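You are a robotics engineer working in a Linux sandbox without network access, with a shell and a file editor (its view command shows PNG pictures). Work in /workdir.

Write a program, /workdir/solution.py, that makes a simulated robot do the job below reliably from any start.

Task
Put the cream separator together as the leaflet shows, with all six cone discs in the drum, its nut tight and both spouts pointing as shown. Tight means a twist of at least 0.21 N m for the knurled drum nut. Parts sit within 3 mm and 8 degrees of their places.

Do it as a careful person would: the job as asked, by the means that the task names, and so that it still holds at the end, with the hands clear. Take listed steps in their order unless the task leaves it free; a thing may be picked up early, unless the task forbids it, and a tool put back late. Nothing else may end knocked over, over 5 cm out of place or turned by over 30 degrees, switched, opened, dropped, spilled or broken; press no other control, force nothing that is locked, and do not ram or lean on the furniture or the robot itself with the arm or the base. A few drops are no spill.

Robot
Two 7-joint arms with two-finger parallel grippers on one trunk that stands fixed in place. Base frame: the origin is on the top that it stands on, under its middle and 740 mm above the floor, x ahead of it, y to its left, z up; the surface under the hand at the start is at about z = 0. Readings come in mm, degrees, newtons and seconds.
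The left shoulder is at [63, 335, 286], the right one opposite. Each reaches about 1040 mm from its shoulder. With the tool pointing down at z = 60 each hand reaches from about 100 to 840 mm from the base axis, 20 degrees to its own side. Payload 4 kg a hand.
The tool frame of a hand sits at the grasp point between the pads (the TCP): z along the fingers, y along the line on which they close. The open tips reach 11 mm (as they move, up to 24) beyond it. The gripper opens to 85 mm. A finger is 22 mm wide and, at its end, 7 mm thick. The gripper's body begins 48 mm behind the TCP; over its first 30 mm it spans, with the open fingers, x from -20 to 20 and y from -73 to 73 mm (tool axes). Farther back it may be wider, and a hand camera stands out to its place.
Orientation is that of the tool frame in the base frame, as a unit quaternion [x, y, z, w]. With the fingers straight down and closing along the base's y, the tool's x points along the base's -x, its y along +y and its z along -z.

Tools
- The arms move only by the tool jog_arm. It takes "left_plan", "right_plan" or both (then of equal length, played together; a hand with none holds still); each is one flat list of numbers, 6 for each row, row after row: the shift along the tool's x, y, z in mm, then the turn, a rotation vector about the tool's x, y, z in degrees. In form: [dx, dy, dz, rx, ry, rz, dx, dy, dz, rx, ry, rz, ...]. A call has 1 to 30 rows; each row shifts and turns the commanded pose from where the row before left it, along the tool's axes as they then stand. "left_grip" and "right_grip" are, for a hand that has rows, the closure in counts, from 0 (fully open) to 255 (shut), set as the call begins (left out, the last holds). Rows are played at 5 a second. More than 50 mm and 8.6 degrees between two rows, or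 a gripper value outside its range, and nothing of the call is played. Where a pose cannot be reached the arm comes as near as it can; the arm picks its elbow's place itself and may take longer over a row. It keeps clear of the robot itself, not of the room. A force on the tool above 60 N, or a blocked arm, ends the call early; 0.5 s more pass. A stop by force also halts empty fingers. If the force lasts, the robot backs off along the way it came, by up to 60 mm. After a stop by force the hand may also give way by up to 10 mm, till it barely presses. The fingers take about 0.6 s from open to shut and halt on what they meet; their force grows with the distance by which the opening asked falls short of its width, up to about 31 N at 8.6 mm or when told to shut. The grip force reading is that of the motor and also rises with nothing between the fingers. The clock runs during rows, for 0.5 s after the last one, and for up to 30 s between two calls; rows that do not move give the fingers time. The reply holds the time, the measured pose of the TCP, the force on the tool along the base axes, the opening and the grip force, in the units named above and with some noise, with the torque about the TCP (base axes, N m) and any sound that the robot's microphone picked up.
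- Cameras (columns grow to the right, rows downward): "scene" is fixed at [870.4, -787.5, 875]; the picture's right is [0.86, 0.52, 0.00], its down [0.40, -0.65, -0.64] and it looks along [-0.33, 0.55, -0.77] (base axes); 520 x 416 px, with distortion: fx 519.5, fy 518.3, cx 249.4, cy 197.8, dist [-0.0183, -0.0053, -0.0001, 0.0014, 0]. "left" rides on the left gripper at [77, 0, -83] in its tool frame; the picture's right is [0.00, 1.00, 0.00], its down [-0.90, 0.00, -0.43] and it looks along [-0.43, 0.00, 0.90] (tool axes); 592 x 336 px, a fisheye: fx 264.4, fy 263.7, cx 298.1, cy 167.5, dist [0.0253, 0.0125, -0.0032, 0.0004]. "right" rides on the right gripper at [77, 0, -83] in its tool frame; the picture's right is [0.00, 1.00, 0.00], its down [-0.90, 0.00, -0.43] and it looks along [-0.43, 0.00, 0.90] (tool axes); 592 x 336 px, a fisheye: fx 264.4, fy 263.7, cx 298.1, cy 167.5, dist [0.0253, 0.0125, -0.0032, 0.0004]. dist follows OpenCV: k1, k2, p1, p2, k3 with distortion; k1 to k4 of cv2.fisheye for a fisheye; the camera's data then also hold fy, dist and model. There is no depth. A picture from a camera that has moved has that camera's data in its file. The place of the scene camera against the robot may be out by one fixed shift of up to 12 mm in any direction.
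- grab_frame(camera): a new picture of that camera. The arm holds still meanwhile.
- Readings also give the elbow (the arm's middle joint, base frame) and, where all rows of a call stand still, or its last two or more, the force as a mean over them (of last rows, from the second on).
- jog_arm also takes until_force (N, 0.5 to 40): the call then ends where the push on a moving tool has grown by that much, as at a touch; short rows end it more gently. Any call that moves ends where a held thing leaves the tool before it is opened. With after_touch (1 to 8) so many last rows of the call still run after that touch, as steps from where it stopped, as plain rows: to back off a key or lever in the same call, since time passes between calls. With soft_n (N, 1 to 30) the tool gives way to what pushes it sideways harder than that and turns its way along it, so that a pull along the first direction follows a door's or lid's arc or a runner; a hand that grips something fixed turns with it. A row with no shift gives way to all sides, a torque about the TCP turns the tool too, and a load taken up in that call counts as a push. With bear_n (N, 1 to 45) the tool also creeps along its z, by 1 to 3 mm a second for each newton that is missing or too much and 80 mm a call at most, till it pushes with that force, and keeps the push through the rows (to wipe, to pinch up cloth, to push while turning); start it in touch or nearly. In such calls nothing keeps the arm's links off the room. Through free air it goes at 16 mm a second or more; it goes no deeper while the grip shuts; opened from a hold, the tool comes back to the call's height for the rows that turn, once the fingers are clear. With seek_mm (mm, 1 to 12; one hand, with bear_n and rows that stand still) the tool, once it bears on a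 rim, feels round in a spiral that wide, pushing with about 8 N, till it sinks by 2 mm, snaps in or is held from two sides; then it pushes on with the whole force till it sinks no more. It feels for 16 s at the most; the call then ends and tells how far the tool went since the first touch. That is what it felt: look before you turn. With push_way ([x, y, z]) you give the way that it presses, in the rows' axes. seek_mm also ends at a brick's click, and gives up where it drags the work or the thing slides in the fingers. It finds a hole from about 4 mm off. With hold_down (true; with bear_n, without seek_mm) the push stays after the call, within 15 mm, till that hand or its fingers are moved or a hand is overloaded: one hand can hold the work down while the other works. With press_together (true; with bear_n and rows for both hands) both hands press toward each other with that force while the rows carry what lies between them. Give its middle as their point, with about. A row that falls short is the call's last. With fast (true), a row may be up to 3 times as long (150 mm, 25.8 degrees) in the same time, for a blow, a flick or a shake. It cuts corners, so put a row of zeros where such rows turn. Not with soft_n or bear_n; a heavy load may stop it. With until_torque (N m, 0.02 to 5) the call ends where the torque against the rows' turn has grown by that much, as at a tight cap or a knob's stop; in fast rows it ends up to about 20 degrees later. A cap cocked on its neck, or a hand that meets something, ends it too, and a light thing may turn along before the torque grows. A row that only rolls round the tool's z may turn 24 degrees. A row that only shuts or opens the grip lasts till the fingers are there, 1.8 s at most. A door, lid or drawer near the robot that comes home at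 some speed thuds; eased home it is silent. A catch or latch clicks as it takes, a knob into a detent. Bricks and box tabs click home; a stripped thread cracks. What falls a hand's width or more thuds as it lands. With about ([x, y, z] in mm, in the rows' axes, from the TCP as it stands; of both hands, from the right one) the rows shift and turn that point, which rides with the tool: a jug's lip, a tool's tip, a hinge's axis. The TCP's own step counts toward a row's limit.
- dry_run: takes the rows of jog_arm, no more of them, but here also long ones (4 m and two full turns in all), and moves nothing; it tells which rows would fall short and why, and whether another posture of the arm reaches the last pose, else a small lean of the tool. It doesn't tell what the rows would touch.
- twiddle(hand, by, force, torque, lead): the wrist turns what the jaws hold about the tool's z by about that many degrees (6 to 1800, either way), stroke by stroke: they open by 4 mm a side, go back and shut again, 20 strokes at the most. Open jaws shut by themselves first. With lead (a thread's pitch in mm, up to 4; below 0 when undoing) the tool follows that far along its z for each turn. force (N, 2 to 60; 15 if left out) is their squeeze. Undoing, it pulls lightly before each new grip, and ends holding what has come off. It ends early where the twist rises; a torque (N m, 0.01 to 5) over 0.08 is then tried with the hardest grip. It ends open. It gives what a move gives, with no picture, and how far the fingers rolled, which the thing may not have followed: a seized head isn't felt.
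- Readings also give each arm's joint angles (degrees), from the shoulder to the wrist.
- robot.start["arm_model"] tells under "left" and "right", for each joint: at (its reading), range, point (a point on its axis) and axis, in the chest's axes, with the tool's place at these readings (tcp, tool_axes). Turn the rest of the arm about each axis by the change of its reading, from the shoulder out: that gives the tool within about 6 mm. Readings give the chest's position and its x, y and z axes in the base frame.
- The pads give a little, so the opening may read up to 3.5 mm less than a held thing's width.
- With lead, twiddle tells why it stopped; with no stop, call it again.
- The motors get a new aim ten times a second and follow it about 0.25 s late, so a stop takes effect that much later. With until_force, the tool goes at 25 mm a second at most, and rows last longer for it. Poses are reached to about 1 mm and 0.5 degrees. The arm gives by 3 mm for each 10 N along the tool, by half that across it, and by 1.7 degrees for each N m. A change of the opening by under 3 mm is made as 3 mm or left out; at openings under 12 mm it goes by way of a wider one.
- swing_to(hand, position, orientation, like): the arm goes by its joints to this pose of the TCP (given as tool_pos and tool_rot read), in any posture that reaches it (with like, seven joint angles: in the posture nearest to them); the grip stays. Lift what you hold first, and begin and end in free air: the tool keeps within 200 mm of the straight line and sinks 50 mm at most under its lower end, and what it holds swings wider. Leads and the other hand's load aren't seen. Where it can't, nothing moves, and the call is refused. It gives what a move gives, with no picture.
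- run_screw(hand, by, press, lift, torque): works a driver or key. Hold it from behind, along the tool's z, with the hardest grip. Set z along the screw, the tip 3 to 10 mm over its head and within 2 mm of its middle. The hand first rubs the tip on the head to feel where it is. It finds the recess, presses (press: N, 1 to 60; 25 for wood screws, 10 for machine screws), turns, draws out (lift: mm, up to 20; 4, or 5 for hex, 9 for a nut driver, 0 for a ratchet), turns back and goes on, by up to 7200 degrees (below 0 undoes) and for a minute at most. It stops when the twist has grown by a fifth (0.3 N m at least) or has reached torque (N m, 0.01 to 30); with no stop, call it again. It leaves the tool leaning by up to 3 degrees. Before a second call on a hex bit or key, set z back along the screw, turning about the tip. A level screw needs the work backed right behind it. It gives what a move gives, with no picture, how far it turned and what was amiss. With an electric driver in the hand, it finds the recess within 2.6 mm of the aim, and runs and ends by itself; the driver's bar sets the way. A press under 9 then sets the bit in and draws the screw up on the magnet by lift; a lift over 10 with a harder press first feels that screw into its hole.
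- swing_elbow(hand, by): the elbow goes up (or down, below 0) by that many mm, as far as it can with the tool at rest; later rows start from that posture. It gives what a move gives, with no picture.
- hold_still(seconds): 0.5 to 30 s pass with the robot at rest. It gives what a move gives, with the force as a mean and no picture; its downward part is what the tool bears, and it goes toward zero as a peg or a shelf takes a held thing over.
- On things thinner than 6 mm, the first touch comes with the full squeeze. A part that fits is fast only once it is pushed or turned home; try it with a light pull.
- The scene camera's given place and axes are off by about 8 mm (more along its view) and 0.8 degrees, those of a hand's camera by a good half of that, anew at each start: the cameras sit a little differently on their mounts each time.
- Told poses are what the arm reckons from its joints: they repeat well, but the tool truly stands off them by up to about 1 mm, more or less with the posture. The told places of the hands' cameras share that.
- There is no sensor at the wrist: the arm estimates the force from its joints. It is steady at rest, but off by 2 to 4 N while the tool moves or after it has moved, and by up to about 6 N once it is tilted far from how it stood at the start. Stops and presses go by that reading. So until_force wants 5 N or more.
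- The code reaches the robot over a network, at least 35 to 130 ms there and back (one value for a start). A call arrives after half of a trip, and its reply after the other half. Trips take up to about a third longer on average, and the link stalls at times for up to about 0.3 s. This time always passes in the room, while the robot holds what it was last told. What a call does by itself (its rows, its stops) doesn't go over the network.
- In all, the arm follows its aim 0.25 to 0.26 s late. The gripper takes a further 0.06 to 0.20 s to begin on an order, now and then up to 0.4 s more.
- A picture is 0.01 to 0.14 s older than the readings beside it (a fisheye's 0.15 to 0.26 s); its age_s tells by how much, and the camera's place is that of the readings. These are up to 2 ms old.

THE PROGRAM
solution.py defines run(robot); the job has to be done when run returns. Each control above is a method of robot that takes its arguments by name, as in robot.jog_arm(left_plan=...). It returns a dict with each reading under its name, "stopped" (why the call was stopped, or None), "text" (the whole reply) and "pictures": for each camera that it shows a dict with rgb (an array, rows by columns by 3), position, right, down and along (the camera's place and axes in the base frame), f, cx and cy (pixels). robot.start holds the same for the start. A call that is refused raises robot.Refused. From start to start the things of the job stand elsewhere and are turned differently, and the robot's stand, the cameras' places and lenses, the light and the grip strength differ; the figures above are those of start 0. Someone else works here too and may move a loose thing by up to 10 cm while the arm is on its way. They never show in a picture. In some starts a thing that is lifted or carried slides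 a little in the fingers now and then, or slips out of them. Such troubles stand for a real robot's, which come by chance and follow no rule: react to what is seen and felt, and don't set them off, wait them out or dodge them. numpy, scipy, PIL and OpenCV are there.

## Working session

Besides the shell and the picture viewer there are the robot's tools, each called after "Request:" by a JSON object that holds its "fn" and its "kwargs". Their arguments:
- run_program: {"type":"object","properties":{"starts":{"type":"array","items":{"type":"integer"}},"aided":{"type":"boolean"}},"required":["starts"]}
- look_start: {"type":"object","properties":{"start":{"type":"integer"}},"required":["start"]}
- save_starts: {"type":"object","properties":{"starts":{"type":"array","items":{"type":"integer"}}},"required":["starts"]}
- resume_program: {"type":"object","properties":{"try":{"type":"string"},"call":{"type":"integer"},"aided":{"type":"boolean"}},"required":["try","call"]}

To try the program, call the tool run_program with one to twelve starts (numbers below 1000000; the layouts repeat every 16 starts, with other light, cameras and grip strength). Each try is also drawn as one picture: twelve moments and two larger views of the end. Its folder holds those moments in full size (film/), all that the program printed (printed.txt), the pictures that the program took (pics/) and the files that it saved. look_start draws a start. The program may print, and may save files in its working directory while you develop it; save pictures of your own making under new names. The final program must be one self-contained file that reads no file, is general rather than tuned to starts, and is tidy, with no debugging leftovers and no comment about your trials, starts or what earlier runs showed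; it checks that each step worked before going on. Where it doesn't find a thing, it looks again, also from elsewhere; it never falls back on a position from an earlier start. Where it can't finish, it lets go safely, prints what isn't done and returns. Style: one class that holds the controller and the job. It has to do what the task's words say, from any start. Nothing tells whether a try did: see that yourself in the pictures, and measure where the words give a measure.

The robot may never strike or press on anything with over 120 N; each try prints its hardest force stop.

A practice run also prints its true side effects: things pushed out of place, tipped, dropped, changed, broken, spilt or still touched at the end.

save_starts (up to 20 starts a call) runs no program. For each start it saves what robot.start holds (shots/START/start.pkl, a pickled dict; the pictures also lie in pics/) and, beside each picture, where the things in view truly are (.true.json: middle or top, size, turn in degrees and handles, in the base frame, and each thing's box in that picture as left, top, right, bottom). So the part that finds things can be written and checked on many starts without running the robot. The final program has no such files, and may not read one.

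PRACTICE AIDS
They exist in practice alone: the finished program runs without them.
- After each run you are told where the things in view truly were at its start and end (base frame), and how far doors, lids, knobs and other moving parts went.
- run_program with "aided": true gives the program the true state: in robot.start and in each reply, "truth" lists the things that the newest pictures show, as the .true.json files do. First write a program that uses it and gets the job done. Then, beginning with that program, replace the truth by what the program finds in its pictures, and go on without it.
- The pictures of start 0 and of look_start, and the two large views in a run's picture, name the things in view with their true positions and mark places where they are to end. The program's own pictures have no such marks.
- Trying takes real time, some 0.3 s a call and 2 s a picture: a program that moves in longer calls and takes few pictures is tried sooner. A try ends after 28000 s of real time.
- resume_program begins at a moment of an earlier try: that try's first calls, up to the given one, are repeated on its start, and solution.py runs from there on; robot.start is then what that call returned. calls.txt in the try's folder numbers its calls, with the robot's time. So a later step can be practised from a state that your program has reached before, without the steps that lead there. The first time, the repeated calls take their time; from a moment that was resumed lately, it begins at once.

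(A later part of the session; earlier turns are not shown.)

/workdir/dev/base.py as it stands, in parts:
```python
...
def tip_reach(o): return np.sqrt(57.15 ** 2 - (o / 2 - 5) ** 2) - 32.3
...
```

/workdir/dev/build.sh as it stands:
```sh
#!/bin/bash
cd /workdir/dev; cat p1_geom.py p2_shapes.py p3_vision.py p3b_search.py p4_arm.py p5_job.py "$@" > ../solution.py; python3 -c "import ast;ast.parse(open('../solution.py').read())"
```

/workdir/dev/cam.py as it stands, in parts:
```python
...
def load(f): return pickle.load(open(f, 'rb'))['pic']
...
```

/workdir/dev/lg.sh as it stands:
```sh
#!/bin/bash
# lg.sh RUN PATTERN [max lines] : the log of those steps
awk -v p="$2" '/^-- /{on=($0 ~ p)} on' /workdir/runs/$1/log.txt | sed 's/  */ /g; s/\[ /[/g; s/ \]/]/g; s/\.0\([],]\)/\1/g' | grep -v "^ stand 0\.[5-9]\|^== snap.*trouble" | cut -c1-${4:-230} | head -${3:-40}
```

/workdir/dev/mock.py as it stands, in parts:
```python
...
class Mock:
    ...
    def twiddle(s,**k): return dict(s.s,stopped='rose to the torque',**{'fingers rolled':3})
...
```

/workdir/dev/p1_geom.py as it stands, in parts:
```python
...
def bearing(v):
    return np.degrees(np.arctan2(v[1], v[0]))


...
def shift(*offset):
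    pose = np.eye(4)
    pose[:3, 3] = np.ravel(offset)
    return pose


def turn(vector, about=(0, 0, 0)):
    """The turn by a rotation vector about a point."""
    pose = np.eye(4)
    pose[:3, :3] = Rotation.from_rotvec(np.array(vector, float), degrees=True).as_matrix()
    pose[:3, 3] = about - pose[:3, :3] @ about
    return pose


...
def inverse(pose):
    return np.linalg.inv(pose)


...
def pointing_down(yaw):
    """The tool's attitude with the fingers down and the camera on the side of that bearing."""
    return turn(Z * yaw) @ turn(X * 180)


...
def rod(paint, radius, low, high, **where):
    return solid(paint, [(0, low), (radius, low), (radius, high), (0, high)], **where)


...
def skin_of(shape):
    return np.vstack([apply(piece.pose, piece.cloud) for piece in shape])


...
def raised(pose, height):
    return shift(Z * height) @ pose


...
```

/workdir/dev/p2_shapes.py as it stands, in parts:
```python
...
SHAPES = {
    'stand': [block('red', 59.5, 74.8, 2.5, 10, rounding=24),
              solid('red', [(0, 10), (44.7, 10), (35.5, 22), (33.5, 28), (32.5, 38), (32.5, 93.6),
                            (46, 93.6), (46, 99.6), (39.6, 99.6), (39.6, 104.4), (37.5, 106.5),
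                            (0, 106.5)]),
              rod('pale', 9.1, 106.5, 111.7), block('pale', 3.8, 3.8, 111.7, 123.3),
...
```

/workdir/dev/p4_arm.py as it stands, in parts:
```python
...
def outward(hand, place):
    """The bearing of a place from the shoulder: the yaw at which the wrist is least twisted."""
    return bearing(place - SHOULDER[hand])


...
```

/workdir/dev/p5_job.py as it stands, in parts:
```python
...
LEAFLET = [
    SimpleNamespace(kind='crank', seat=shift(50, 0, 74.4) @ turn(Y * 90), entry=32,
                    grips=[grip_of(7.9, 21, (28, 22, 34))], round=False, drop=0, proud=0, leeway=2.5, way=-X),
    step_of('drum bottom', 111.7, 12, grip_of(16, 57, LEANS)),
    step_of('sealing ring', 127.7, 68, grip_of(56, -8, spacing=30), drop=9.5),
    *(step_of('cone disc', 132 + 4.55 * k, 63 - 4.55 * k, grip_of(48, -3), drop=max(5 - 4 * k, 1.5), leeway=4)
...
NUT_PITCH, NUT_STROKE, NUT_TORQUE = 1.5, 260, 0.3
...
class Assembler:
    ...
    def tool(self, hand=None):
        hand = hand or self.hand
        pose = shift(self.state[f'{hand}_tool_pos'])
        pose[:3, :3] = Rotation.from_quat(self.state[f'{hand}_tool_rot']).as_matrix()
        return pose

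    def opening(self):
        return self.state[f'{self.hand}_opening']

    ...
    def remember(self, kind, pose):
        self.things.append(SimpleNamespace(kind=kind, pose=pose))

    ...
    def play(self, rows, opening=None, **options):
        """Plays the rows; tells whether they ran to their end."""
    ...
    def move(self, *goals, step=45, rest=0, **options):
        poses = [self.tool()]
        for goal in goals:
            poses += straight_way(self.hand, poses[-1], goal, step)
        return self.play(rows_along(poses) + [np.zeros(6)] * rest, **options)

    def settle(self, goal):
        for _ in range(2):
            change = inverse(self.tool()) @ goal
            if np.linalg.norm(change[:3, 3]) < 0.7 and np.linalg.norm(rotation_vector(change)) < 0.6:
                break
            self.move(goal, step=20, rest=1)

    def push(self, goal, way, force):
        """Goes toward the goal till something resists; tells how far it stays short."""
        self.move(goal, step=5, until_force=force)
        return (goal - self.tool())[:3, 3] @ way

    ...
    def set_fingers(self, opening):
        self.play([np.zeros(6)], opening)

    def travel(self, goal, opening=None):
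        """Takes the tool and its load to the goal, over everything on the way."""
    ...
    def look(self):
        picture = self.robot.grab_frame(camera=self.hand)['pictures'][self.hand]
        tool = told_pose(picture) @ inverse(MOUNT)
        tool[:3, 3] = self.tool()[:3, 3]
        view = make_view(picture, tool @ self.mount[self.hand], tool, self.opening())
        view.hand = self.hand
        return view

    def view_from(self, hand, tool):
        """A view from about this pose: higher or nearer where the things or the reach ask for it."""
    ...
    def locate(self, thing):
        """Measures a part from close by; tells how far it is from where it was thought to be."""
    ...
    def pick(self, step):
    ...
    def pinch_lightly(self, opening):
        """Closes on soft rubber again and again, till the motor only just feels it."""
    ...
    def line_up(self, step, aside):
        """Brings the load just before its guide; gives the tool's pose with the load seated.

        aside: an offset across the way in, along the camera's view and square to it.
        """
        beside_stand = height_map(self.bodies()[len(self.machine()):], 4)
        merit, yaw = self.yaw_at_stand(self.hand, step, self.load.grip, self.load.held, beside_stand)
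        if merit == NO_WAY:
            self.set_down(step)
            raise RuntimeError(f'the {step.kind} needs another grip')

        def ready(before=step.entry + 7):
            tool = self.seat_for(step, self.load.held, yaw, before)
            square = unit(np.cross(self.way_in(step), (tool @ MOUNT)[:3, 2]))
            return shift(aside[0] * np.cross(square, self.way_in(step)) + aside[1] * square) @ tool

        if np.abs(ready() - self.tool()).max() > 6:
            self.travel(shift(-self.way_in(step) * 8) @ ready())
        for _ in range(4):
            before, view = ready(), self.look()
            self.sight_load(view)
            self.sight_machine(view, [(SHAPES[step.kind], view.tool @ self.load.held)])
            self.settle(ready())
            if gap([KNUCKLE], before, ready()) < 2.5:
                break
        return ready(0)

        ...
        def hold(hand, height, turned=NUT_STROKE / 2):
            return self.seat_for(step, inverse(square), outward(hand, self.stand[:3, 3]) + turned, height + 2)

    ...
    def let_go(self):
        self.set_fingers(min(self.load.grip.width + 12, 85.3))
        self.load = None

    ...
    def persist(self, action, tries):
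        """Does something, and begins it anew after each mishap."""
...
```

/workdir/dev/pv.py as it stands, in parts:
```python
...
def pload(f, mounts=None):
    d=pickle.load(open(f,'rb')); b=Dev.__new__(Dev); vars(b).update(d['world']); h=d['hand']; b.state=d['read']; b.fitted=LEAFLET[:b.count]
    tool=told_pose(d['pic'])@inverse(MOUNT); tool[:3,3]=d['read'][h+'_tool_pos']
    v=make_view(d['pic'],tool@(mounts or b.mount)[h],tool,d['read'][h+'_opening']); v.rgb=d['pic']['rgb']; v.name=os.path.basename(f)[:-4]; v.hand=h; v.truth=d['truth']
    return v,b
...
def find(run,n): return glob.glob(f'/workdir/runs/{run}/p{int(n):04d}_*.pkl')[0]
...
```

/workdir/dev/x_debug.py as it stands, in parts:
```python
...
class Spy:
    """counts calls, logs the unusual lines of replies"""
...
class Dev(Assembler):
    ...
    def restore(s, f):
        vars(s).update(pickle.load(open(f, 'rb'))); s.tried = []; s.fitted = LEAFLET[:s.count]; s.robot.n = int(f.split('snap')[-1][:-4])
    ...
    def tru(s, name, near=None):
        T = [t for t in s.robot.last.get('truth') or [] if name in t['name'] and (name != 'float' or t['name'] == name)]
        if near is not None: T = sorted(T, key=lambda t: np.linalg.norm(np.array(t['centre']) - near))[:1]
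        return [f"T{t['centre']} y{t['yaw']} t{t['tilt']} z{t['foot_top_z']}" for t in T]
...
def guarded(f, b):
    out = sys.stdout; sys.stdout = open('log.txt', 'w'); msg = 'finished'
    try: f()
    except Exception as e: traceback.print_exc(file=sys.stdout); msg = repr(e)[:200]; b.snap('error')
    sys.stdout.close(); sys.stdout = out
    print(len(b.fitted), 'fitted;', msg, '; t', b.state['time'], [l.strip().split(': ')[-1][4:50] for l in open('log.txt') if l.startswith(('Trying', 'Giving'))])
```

View /workdir/v/a.png

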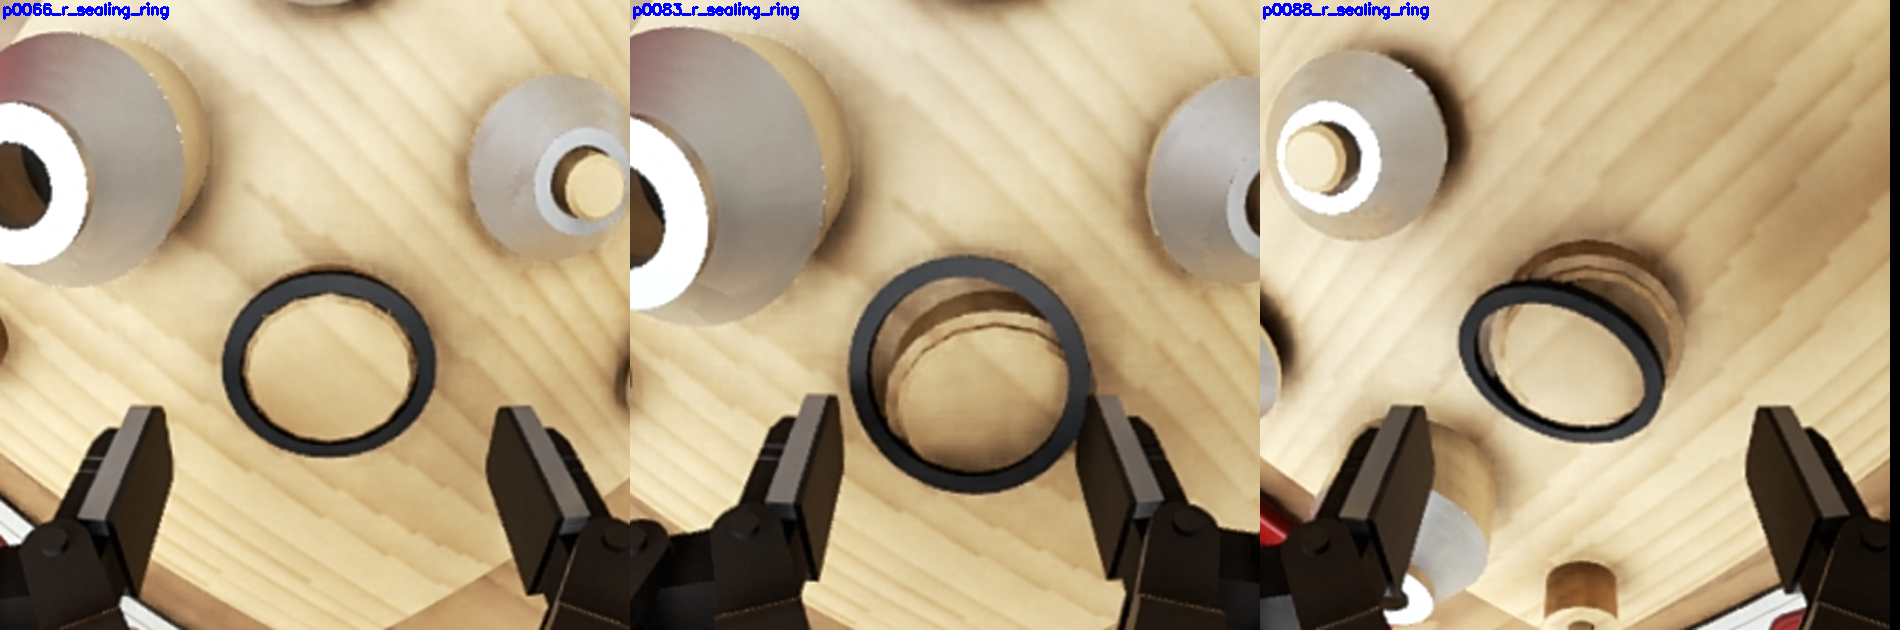

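```bash
cd /workdir/dev; python3 - <<'E'
from pv import *
for n in (66,83,88,90,92):
    v,b=pload(find('037_start63',n)); print(n,[(t['centre'],t['tilt'],t['foot_top_z']) for t in v.truth if 'ring' in t['name']], v.tool[:3,3].round(1), v.opening)
E
grep -h "held.*ring" ../runs/03[357]_start*/log.txt | cut -c1-60 | awk '{printf "%s | ", $0}' | sed 's/  */ /g; s/held //g; s/open[^|]*//g'; python3 pv.py 037_start63 90 92 94
```

```text
66 [([509.0, -300.0, 24.0], 0, [22.0, 26.0])] [ 509.  -299.9   68.3] 74.4
83 [([515.0, -294.0, 23.0], 22, [10.0, 36.0])] [ 509.4 -299.3   49.4] 56.0
88 [([515.0, -294.0, 23.0], 22, [10.0, 36.0])] [ 509.3 -299.9   67.4] 74.0
90 [([515.0, -294.0, 23.0], 22, [10.0, 36.0])] [ 514.7 -294.6  150.1] 85.2
92 [([515.0, -294.0, 23.0], 22, [10.0, 36.0])] [ 515.4 -294.7  149.9] 85.2
 0.45 d [ 0.4 -0. -0.2] [-0.1 0.1 -0. ] | 0.56 d [-0.3 -0.4 0.1] [-0. -0. 0.] | 0.64 d [-0.1 -0.1 0.1] [-0.1 -0.5 -0. ] | 0.53 d [ 0.6 -0.2 0.1] [-0. -0.1 -0. ] | 0.66 d [-0.1 0. 0.1] [-0.2 -0.5 -0. ] | 0.59 d [ 0.2 -0.9 0.1] [-0. -0.2 -0. ] | 0.67 d [-0. -0.2 0.1] [ 0. -0.2 -0. ] | 0.57 d [1.3 0.4 0. ] [ 0.1 -0.3 0. ] | 0.66 d [ 0. -0.2 0.2] [ 0. -0.2 0. ] | 0.54 d [ 1.5 -0.7 1.1] [ 0.1 -0.8 -0. ] | 0.56 d [-0.3 -0. 0.6] [ 0.1 -1. 0. ] | 0.60 d [0.1 0.3 0.2] [-0.1 -0.2 -0. ] | 0.65 d [ 0.4 -0. 0.1] [-0.1 -0.6 -0. ] | 0.54 d [0.3 0.2 0. ] [-0. -0.4 0. ] | 0.64 d [ 0.4 -0.2 -0. ] [ 0.1 -0.5 0. ] | 0.71 d [ 0.3 -0. 0.1] [-0.1 -0.5 -0. ] | 0.64 d [0.1 0. 0.2] [ 0. -0.4 0. ] | 0.59 d [ 0.5 -0. 0.1] [ 0. -0.3 0. ] | 0.56 d [ 0.2 -0.1 0. ] [-0. -0.1 -0. ] | 0.47 d [ 0.8 0.5 -0.1] [ 0.1 -4.7 0. ] | 0.47 d [-0.1 0.1 0.1] [-0. -0.7 -0. ] | 0.62 d [ 1.2 -0.2 1.2] [-0.1 0.3 0. ] | 0.66 d [ 0.6 -0.5 0.1] [-0. -0.4 0. ] | 0.67 d [ 0.2 -0.2 -0.1] [-0. -0.6 -0. ] | 0.61 d [ 0.8 0.1 -0. ]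 [ 0. -0.4 0. ] | 0.68 d [ 0.2 -0.1 0.3] [ 0. -0.9 0. ] | 0.63 d [0.7 0. 1. ] [ 0.5 -0.1 0. ] | 0.66 d [ 0.5 -0.2 1.3] [0.1 0.3 0. ] | 0.63 d [-0.1 -0.1 0.1] [-0.1 -0.4 0. ] | 0.58 d [ 0.7 -0.1 0.1] [-0.1 -0.3 0. ] | 
```

View /workdir/v/a.png

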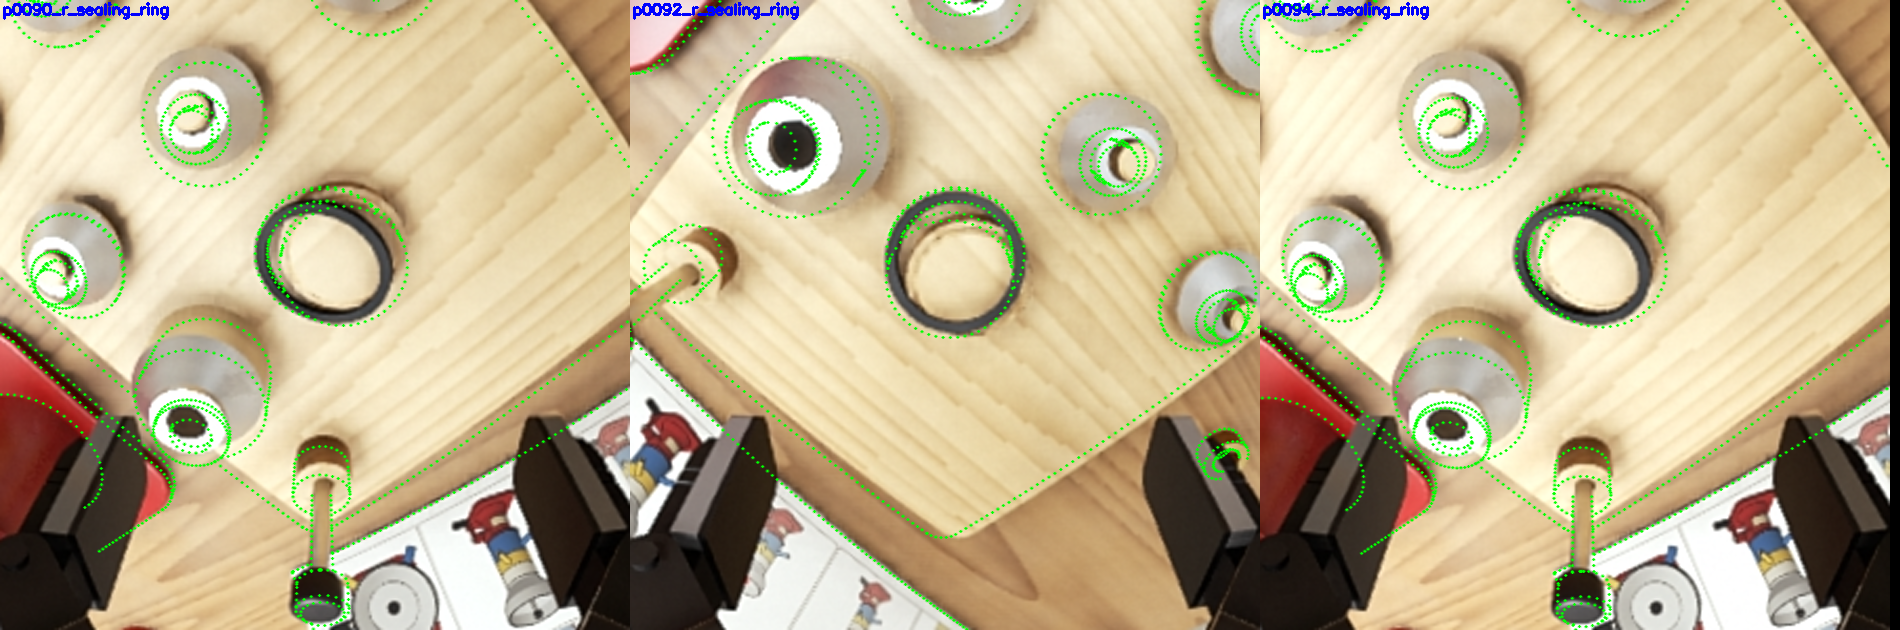

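```bash
cd /workdir/dev; ./lg.sh 037_start48 'nut' 14 200;  echo; grep -B6 -A22 "left arm was stopped" ../runs/037_start60/log.txt | sed 's/  */ /g' | cut -c1-220; echo; ./lg.sh 037_start62 'skim' 48 250
```

```text
-- 10 drum nut
 plan right merit 53.5 wide 46 grip 28.2 [402.8 -143.2 25.9] z[0. -0.] yaw 30.0
 fit drum nut 0.93 [404.7 -143.6 0.] z[0. 0.] yaw 135.0
 moved 1.9 loc p0198_r_drum_nut []
 push short -0.1 off [0.5 -0.3 -0.1] F [0.5, 0, 0.5] n 200
Trying again: the drum nut did not come up.
 trouble r pos [405, -143.7, 58.2] open 18.4 2.2 q [30, 33, 3, 116, -3, 30, 5] elb 0 n 202
 []
-- 10 drum nut
 fit drum nut 0.61 [404.3 -146.6 0.] z[-0. -0.] yaw -180.0
 plan right merit 52.7 wide 46 grip 28.2 [404.3 -146.6 25.9] z[0. 0.] yaw 60.0
 fit drum nut 0.67 [406.8 -147.5 0.] z[-0. -0.] yaw 180.0
 moved 2.7 loc p0209_r_drum_nut []
 push short -0.3 off [0.3 0.3 -0.3] F [0.3, 0.9, -0.2] n 211

 plan left merit 53.0 wide 24 grip 5.5 [440.2 541.4 94.3] z[ 3.1 -5.4] yaw 30.0
 fit milk tank 0.76 [477.3 479.7 9.9] z[0. 0.] yaw 45.0
 moved 1.4 loc p0320_l_milk_tank ['T[477.0, 480.0, 53.0] y8.0 t0 z[10.0, 95.0]']
 push short -0.1 off [-0. -0.4 -0.1] F [0.3, 0.5, 1.4] n 322
 picked l pos [441.4, 541.9, 126.6] open 3.0 28.7 q [-11, 32, 32, 104, -28, 52, 28] elb -12 n 324
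 ![325] heard: thud | stopped in row 9 (left hand): the held thing left the tool; the commanded pose is now the measured one
Trying again: the left arm was stopped on its way.
 trouble l pos [522.7, 240.3, 288.7] open 0.0 23.7 q [21, 24, 22, 80, -14, 78, 13] elb -4 n 325
 ['T[502.0, 255.0, 67.0] y-27.0 t25 z[-8.0, 142.0]']
== snap 325 t=614.0 cpu=70 trouble
-- 15 milk tank
 fit milk tank 0.79 [495.6 233.7 9.8] z[0. 0.] yaw 0.0
 plan left merit 53.4 wide 24 grip 5.5 [495.5 305.8 94.3] z[-0. -6.3] yaw 0.0
 fit milk tank 0.82 [496.6 234.1 9.9] z[0. 0.] yaw 0.0
 moved 1.1 loc p0332_l_milk_tank ['T[496.0, 234.0, 53.0] y-28.0 t0 z[10.0, 95.0]']
 push short -0.5 off [-1. 0.3 -0.5] F [-1.2, -0.3, 1.8] n 334
 picked l pos [496.3, 306.2, 125.9] open 3.0 28.3 q [13, 30, 21, 104, -22, 49, 20] elb -5 n 338
 held 0.50 d [ 1.7 2.1 -1.6] [-1. 0.8 -0.2] open 3.0 p0340_l_milk_tank ['T[531.0, 15.0, 301.0] y-60.0 t2 z[255.0, 348.0]'] [530.6 12.6 259.2]
 stand 0.50 d [ 0.2 0.2 -0. ] yaw 86.4 ['T[529.0, 26.0, 62.0] y86.0 t0 z[0.0, 124.0]']
 push short 2.0 off [ 0.4 -0.1 2. ] F [1.2, 0.8, 3.2] n 343
 stand 0.50 d [ 0.1 -0.2 -0. ] yaw 86.4 ['T[529.0, 26.0, 62.0] y86.0 t0 z[0.0, 124.0]']
 check 0.69 [-0.2 0.1 -0.3] z[ 0.1 -0.3] yaw -0.0 misfit 0.4 p0346_l_milk_tank ['T[529.0, 15.0, 277.0] y-61.0 t0 z[234.0, 319.0]']
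== snap 346 t=640.7 cpu=73 milk tank
-- 16 tap
 plan left merit 47.7 wide 40 grip 21.6 [ 424.1 -134.8 112.5] z[ 5.6 -5.7] yaw -45.1
 fit tap 0.80 [ 424.9 -135.1 9.8] z[0. 0.] yaw -0.1
 moved 0.4 loc p0348_l_tap []
 push short -0.9 off [-0.1 0.1 -0.9] F [0.0, 0.6, 1.5] n 350
 picked l pos [423.5, -134.2, 145.3] open 21.1 32.6 q [57, 40, 9, 79, -7, 53, -1] elb 1 n 353

-- 11 skim milk spout
 plan left merit -57.1 wide 85 grip 79.4 [646.4 134.9 85.2] z[-0. -0.] yaw -21.1
 fit skim milk spout 0.78 [646.3 134.9 9.8] z[0. 0.] yaw -96.3
 moved 0.6 loc p0370_l_skim_milk_spout ['T[646, 112, 44] y33.0 t0 z[10, 78]']
 push short -0.3 off [-0.1 -0.1 -0.3] F [2.4, -2, -0.2] n 372
 picked l pos [646.2, 135.4, 118.5] open 78.0 19.5 q [12, 51, -13, 61, 11, 67, -4] elb -5 n 374
 SET DOWN
 plan right merit 51.2 wide 85 grip 79.4 [375. -100. 75.4] z[0. 0.] yaw 110.0
 ![376] stopped in row 6 (left hand): touch
 push short 6.0 off [0. 0.8 6.] F [-0.4, -0.1, -1.5] n 376
 set down at [375. -100. 0.] z[0. 0.] yaw -160.0
Trying again: the skim milk spout needs another grip.
 trouble l pos [375.2, -99.5, 122] open 85.0 0.1 q [36, 43, -29, 83, 23, 58, 13] elb -16 n 378
 ['T[354, -109, 34] y-30.0 t0 z[0, 68]']
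-- 11 skim milk spout
 plan right merit 51.2 wide 85 grip 79.4 [375. -100. 75.4] z[0. 0.] yaw 110.0
 fit skim milk spout 0.12 [374.8 -106.4 -0.] z[-0. -0.] yaw -160.5
 loc p0381_r_skim_milk_spout ['T[367, -34, 34] y-32.0 t0 z[0, 68]']
Trying again: the skim milk spout is no longer where it was.
 trouble r pos [375, -99.9, 106.7] open 84.7 0.0 q [20, 29, -21, 113, 16, 40, 57] elb -6 n 381
 ['T[367, -34, 34] y-32.0 t0 z[0, 68]']
-- 11 skim milk spout
 fit skim milk spout 0.56 [388.3 -24. -0.] z[0. 0.] yaw -162.7
 fit skim milk spout 0.29 [453.9 -45.7 10.] z[0. 0.] yaw 175.7
 fit skim milk spout 0.22 [387.3 -107.6 -0.] z[0. 0.] yaw 80.4
 fit skim milk spout 0.24 [469.1 -16.5 10.] z[-0. -0.] yaw -155.2
 fit skim milk spout 0.24 [406. 47.4 10.] z[0. 0.] yaw -79.4
 fit skim milk spout 0.28 [451.6 -46.3 5.7] z[-5. 6.6] yaw 160.0
 fit skim milk spout 0.22 [354.1 -93.1 0.] z[-0. -0.] yaw 55.5
 fit skim milk spout 0.32 [435.4 -79.6 0.] z[0. -0.] yaw 114.0
 plan right merit 51.2 wide 85 grip 79.4 [388.3 -24. 75.4] z[-0. -0.] yaw 137.3
 fit skim milk spout 0.84 [388.9 -24.4 -0.1] z[-0. 0.] yaw -162.0
 moved 1.9 loc p0387_r_skim_milk_spout ['T[367, -34, 34] y-32.0 t0 z[0, 68]']
 push short 0.2 off [-0.1 0.6 0.2] F [-1, 1.8, 0.8] n 389
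 picked r pos [389.6, -24.2, 107.5] open 77.7 19.5 q [24, 36, -28, 101, 22, 48, 74] elb -13 n 391
 held 0.60 d [-0.5 0.4 0.] [0.1 -0.6 -0.3] open 77.7 p0393_r_skim_milk_spout ['T[539, -148, 243] y96.0 t0 z[209, 277]'] [519.3 -136. 208.5]
 ![395] stopped in row 9 (right hand): the held thing left the tool; the commanded pose is now the measured one
 push short 63.8 off [0.1 -0.1 63.8] F [0.2, 0.7, -1.2] n 395
Trying again: the skim milk spout left the fingers.
 trouble r pos [519.9, -137.2, 238.2] open 17.5 2.5 q [38, 29, 26, 81, -12, 71, -106] elb -5 n 395
 ['T[540, -146, 134] y103.0 t0 z[100, 168]']
-- 11 skim milk spout
 fit skim milk spout 0.31 [464.1 -170.7 10.] z[0. -0.] yaw 141.5
 fit skim milk spout 0.33 [458.1 -65.3 10.] z[0. -0.] yaw -138.2
 fit skim milk spout 0.14 [617.1 -402.9 0.] z[0. -0.] yaw 89.6
 fit skim milk spout 0.12 [696.6 -472.2 10.] z[0. -0.] yaw -95.5
 fit skim milk spout 0.17 [605. -240.4 0.] z[-0. -0.] yaw 149.8
 fit skim milk spout 0.24 [463.5 -172.7 10.] z[-0. 0.] yaw -28.6
```

```bash
cd /workdir/dev
python3 - <<'E'
def sub(f,a,b):
    s=open(f).read(); assert s.count(a)==1,(f,a,s.count(a)); open(f,'w').write(s.replace(a,b))
sub('p5_job.py',"""        for _ in range(4):
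            self.settle(hold(self.hand, 0, 40))
            self.state = self.robot.twiddle(hand=self.hand, by=360, lead=NUT_PITCH, torque=NUT_TORQUE)
            if 'rose to the torque' in (self.state['stopped'] or '') and self.state['fingers rolled'] < 45:
""","""        stops = 0
        for _ in range(5):
            self.settle(hold(self.hand, 0, 40))
            self.state = self.robot.twiddle(hand=self.hand, by=360, lead=NUT_PITCH, torque=NUT_TORQUE)
            stops += 'rose to the torque' in (self.state['stopped'] or '')
            if stops == 2:
""")
E
cat > e18.py <<'E'
def run(robot):
    b = Dev(Spy(robot)); b.restore('/workdir/runs/037_start52/snap29.pkl')
    def T(kind, near):
        b.look(); return b.tru(kind, near)
    def go():
        for step, place in ((LEAFLET[3], (400, -150, 0)), (LEAFLET[2], (400, -60, 0))):
            b.tag = step.kind; b.tried = []
            b.pick(step); held = b.load.held; w = step.grips[0].width
            pose = shift(place) @ turn(Z * (bearing(b.tool()[:3, 0]) - bearing(inverse(held)[:3, 0])))
            b.travel(raised(pose @ inverse(held), 25)); b.push(raised(pose @ inverse(held), 0), -Z, 6); b.let_go(); b.move(raised(b.tool(), 40))
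            b.remember(step.kind, pose); thing = b.things[-1]
            for up in (None, 0, 0.7, -0.7, 1.4, 0, None):
                grasp = turn(Z * 15) @ pointing_down(0) @ shift(0, 0, -tip_reach(w))
                b.move(raised(thing.pose @ grasp, 35), opening=w + 8, rest=1); b.locate(thing)
                tool = thing.pose @ grasp
                b.move(raised(tool, 8), step=20, rest=1); b.set_fingers(w + 5)
                if up is None: b.push(raised(tool, -4), -Z, 6)
                else: b.move(raised(tool, up), step=3, rest=1)
                z = b.tool()[2, 3] - tip_reach(w); F = b.state['right_force']
                if 'ring' in step.kind: b.pinch_lightly(55.6)
                else: b.set_fingers(0)
                o, f = b.opening(), b.state['right_finger_force']; z2 = b.tool()[2, 3] - tip_reach(w)
                low = b.tool(); b.move(raised(low, 16)); t1 = T(step.kind, place); o1 = b.opening()
                b.move(raised(low, 16) @ shift(30, 0, 0), raised(low, 16), step=30); t2 = T(step.kind, place)
                print('TRY', step.kind, up, f'tips z {z:.1f} {z2:.1f}', F, 'open', o, f, o1, b.opening(), t1, t2)
                b.move(raised(low, 2), step=8, rest=1); b.set_fingers(w + 10); b.move(raised(low, 35))
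    guarded(go, b)
E
grep "== snap" ../runs/037_start52/log.txt | head -1; ./build.sh x_debug.py e18.py
```

```text
== snap 43 t=87.6 cpu=56 survey
```

```bash
cd /workdir/dev; sed -i 's/snap29/snap43/' e18.py; ./build.sh x_debug.py e18.py
```

```text
(no output)
```

Request:
{"fn": "resume_program", "kwargs": {"try": "037_start52", "call": 43, "aided": true}}

```text
start 52: the program ran to its end; ended at 381 s after 300 calls; force stops 0; side effects: none; picture: runs/038_start52/film.png
truly, at the start (base frame, mm): separator stand middle [520.0, -75.0, 62.0], turned 90.0 degrees; crank middle [422.0, 150.0, 21.0], turned 88.0 degrees; drum bottom middle [471.0, -412.0, 52.0], turned 47.0 degrees; sealing ring middle [515.0, -321.0, 24.0], turned 90.0 degrees; cone disc middle [676.0, -405.0, 29.0], turned 90.0 degrees; cone disc middle [675.0, -320.0, 29.0], turned 90.0 degrees; cone disc middle [675.0, -235.0, 29.0], turned 90.0 degrees; cone disc middle [596.0, -406.0, 29.0], turned 90.0 degrees; cone disc middle [595.0, -321.0, 29.0], turned 90.0 degrees; cone disc middle [595.0, -236.0, 29.0], turned 90.0 degrees; drum hood middle [673.0, -74.0, 25.0], turned 31.0 degrees; skim milk spout middle [632.0, 171.0, 44.0], turned 38.0 degrees; cream spout middle [527.0, 180.0, 31.0], turned 138.0 degrees; float chamber middle [652.0, 369.0, 31.0], turned -144.0 degrees; float middle [410.0, -288.0, 24.0], turned 84.0 degrees; milk tank middle [446.0, 315.0, 53.0], turned 88.0 degrees
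truly, at the end (base frame, mm): separator stand middle [520.0, -75.0, 62.0], turned 90.0 degrees; crank middle [422.0, 150.0, 21.0], turned 88.0 degrees; drum bottom middle [471.0, -412.0, 52.0], turned 47.0 degrees; sealing ring middle [402.0, -60.0, 2.0], turned 90.0 degrees; cone disc middle [676.0, -405.0, 29.0], turned 90.0 degrees; cone disc middle [675.0, -320.0, 29.0], turned 90.0 degrees; cone disc middle [675.0, -235.0, 29.0], turned 90.0 degrees; cone disc middle [596.0, -406.0, 29.0], turned 90.0 degrees; cone disc middle [595.0, -321.0, 29.0], turned 90.0 degrees; cone disc middle [386.0, -147.0, 8.0], turned 83.0 degrees; drum hood middle [673.0, -74.0, 25.0], turned 31.0 degrees; skim milk spout middle [632.0, 171.0, 44.0], turned 38.0 degrees; cream spout middle [527.0, 180.0, 31.0], turned 138.0 degrees; float chamber middle [652.0, 369.0, 31.0], turned -144.0 degrees; float middle [410.0, -288.0, 24.0], turned 84.0 degrees; milk tank middle [446.0, 315.0, 53.0], turned 88.0 degrees
0 fitted; finished ; t 381.0 []
```

```bash
cd /workdir/runs; grep "TRY\|Error\|Traceback" 038_start52/log.txt | sed 's/\.0\([],]\)/\1/g' | cut -c1-220
```

```text
TRY cone disc None tips z -0.8 0.7 [-1.4, 0.6, 1.7] open 44.1 42.3 44.1 44.1 ['T[399, -149, 22] y84.0 t0 z[14, 30]'] ['T[401, -149, 24] y83.0 t0 z[16, 32]']
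TRY cone disc 0 tips z 0.1 0.9 [-0.7, 0, 0.5] open 44.1 42.0 44.1 44.1 ['T[400, -148, 23] y83.0 t0 z[15, 31]'] ['T[400, -148, 24] y83.0 t0 z[16, 32]']
TRY cone disc 0.7 tips z 0.7 0.8 [-2.2, -0.4, -0.9] open 44.1 42.0 44.1 44.1 ['T[400, -148, 24] y83.0 t0 z[16, 32]'] ['T[401, -147, 24] y83.0 t0 z[16, 32]']
TRY cone disc -0.7 tips z -0.6 0.8 [-1.9, -2.1, 4] open 44.1 40.6 44.1 44.1 ['T[401, -148, 22] y83.0 t0 z[14, 30]'] ['T[402, -149, 24] y83.0 t0 z[16, 32]']
TRY cone disc 1.4 tips z 1.4 5.3 [0, 1.3, 0.6] open 41.4 40.1 0.0 0.0 ['T[403, -147, 8] y83.0 t0 z[0, 16]'] ['T[403, -147, 8] y83.0 t0 z[0, 16]']
TRY cone disc 0 tips z -0.7 0.7 [-1.7, 0.7, -0.5] open 44.1 41.4 44.1 44.1 ['T[387, -147, 23] y83.0 t0 z[15, 31]'] ['T[387, -146, 24] y83.0 t0 z[16, 32]']
TRY cone disc None tips z -0.7 0.8 [-1.7, -1.1, 2.2] open 44.1 41.2 44.1 44.1 ['T[386, -146, 23] y83.0 t0 z[14, 31]'] ['T[387, -146, 24] y83.0 t0 z[16, 32]']
TRY sealing ring None tips z -1.1 0.2 [-1.4, 0.1, 1] open 55.9 0.4 55.9 55.9 ['T[400, -61, 17] y90.0 t0 z[15, 18]'] ['T[400, -59, 19] y90.0 t0 z[17, 20]']
TRY sealing ring 0 tips z -0.5 0.1 [-1, -0.8, 0.6] open 55.9 0.6 55.9 55.9 ['T[401, -60, 2] y91.0 t0 z[0, 4]'] ['T[401, -60, 2] y91.0 t0 z[0, 4]']
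TRY sealing ring 0.7 tips z 1.3 1.6 [-0.7, 0, 1.3] open 55.5 0.3 55.5 55.1 ['T[401, -59, 17] y90.0 t0 z[16, 19]'] ['T[400, -59, 2] y90.0 t1 z[0, 5]']
TRY sealing ring -0.7 tips z -0.7 0.1 [-1.3, 1, 3.5] open 55.9 0.0 55.9 55.9 ['T[401, -59, 16] y90.0 t0 z[14, 18]'] ['T[400, -60, 18] y90.0 t0 z[16, 19]']
TRY sealing ring 1.4 tips z 1.2 1.0 [-2.8, 0, 0.3] open 55.9 0.7 55.9 55.9 ['T[400, -59, 18] y90.0 t0 z[17, 20]'] ['T[401, -59, 18] y90.0 t0 z[16, 20]']
TRY sealing ring 0 tips z -0.0 0.1 [-2.2, -0.6, -0.5] open 55.9 0.8 55.9 55.9 ['T[400, -59, 18] y90.0 t0 z[16, 20]'] ['T[402, -60, 18] y90.0 t0 z[16, 20]']
TRY sealing ring None tips z -0.9 0.2 [-0.9, -0.2, 2.5] open 55.9 0.8 55.9 55.9 ['T[402, -60, 2] y90.0 t0 z[0, 4]'] ['T[402, -60, 2] y90.0 t0 z[0, 4]']
```

```bash
cd /workdir/dev
cat > e19.py <<'E'
class Dropped(Exception): pass
class Dropper(Dev):
    frac = None
    def move(s, *goals, **o):
        if s.frac is not None and s.load and o.get('step') == 49:
            f, s.frac = s.frac, None
            super().move(*goals[:max(1, int(np.ceil(f * len(goals))))], **o)
            s.play([np.zeros(6)] * 6, min(s.opening() + 14, 85.3)); raise Dropped()
        return super().move(*goals, **o)
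def run(robot):
    b = Dropper(Spy(robot)); rng = np.random.default_rng(int(abs(robot.start['right_joint angles'][0] * 1000 + robot.start['pictures']['scene']['f'] * 100)))
    def go():
        b.persist(b.survey, 3)
        for k, step in enumerate(LEAFLET):
            if k in (6, 7, 8): continue
            b.tag = step.kind; b.tried = []; print('--', k, step.kind)
            try:
                b.pick(step); b.frac = rng.uniform(0.05, 0.9)
                if step.kind == 'skim milk spout': b.travel(shift(*b.stand[:2, 3], 300) @ pointing_down(bearing(b.tool()[:3, 0])))
                else: b.line_up(step, (0, 0))
            except Dropped: pass
            except (RuntimeError, LookupError) as e:
                print('skip', e); b.frac = None
                if b.load: b.let_go()
                continue
            at = (b.tool() @ b.load.held)[:3, 3]; b.load = None; b.tag = 'drop ' + step.kind
            try:
                b.move(raised(b.tool(), max(200 - b.tool()[2, 3], 0)))
                hand = b.hand; yaw = outward(hand, at)
                b.view_from(hand, shift(*at[:2], 300) @ pointing_down(yaw))
                T = [t for t in b.robot.last.get('truth') or [] if step.kind in t['name'] and (step.kind != 'float' or t['name'] == 'float')]
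                T = [t for t in T if all(np.linalg.norm(np.array(t['centre'])[:2] - o.pose[:2, 3]) > 6 for o in b.things if o.kind in (step.kind, 'junk disc'))]
                T = sorted(T, key=lambda t: np.linalg.norm(np.array(t['centre']) - at))[:1]
                c = np.array(T[0]['centre'], float) if T else at * (1, 1, 0)
                n0 = b.robot.n
                if 300 < c[0] < 760 and c[2] > -20:
                    for turned in (-60, 0, 60): b.view_from(hand, shift(*c[:2], 150 + 30 * (step.kind == 'milk tank')) @ pointing_down(yaw + turned))
                print('DROP', step.kind, 'from', at.round(), 'n', n0, b.robot.n, [(t['centre'], t['yaw'], t['tilt'], t['foot_top_z']) for t in T])
                if T:
                    name = 'junk disc' if 'disc' in step.kind else f'junk {k}'
                    SHAPES[name] = [rod('pale', 26 if 'disc' in step.kind else np.ptp(skin_of(SHAPES[step.kind]), axis=0).max() / 2, 0, 22 if 'disc' in step.kind else T[0]['foot_top_z'][1])]
                    b.remember(name, shift(*c[:2], 0)); pickle.dump({n: x for n, x in SHAPES.items() if 'junk' in n}, open('junk.pkl', 'wb'))
            except RuntimeError as e: print('trouble', e)
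    guarded(go, b)
E
./build.sh x_debug.py e19.py; python3 mock.py 6; tail -5 /tmp/mock/log.txt
```

```text
0 fitted; finished ; t 348.80000000000024 []
  fit tap 0.60 [ 425.5 -338.1    9.7] z[ 0. -0.] yaw 1.3
  moved 0.0  loc p0261_r_tap []
  push short 0.0 off [-0. -0.  0.] F [0.0, 0.0, 0.0] n 263
  picked r pos [np.float64(425.5371589146628), np.float64(-338.13990062642995), np.float64(143.03529509836127)] open 21.6 0.5 q [21, 30, 56, 77, -24, 85, -146] elb 220 n 265
DROP tap from [ 508. -205.  245.] n 270 276 []
```

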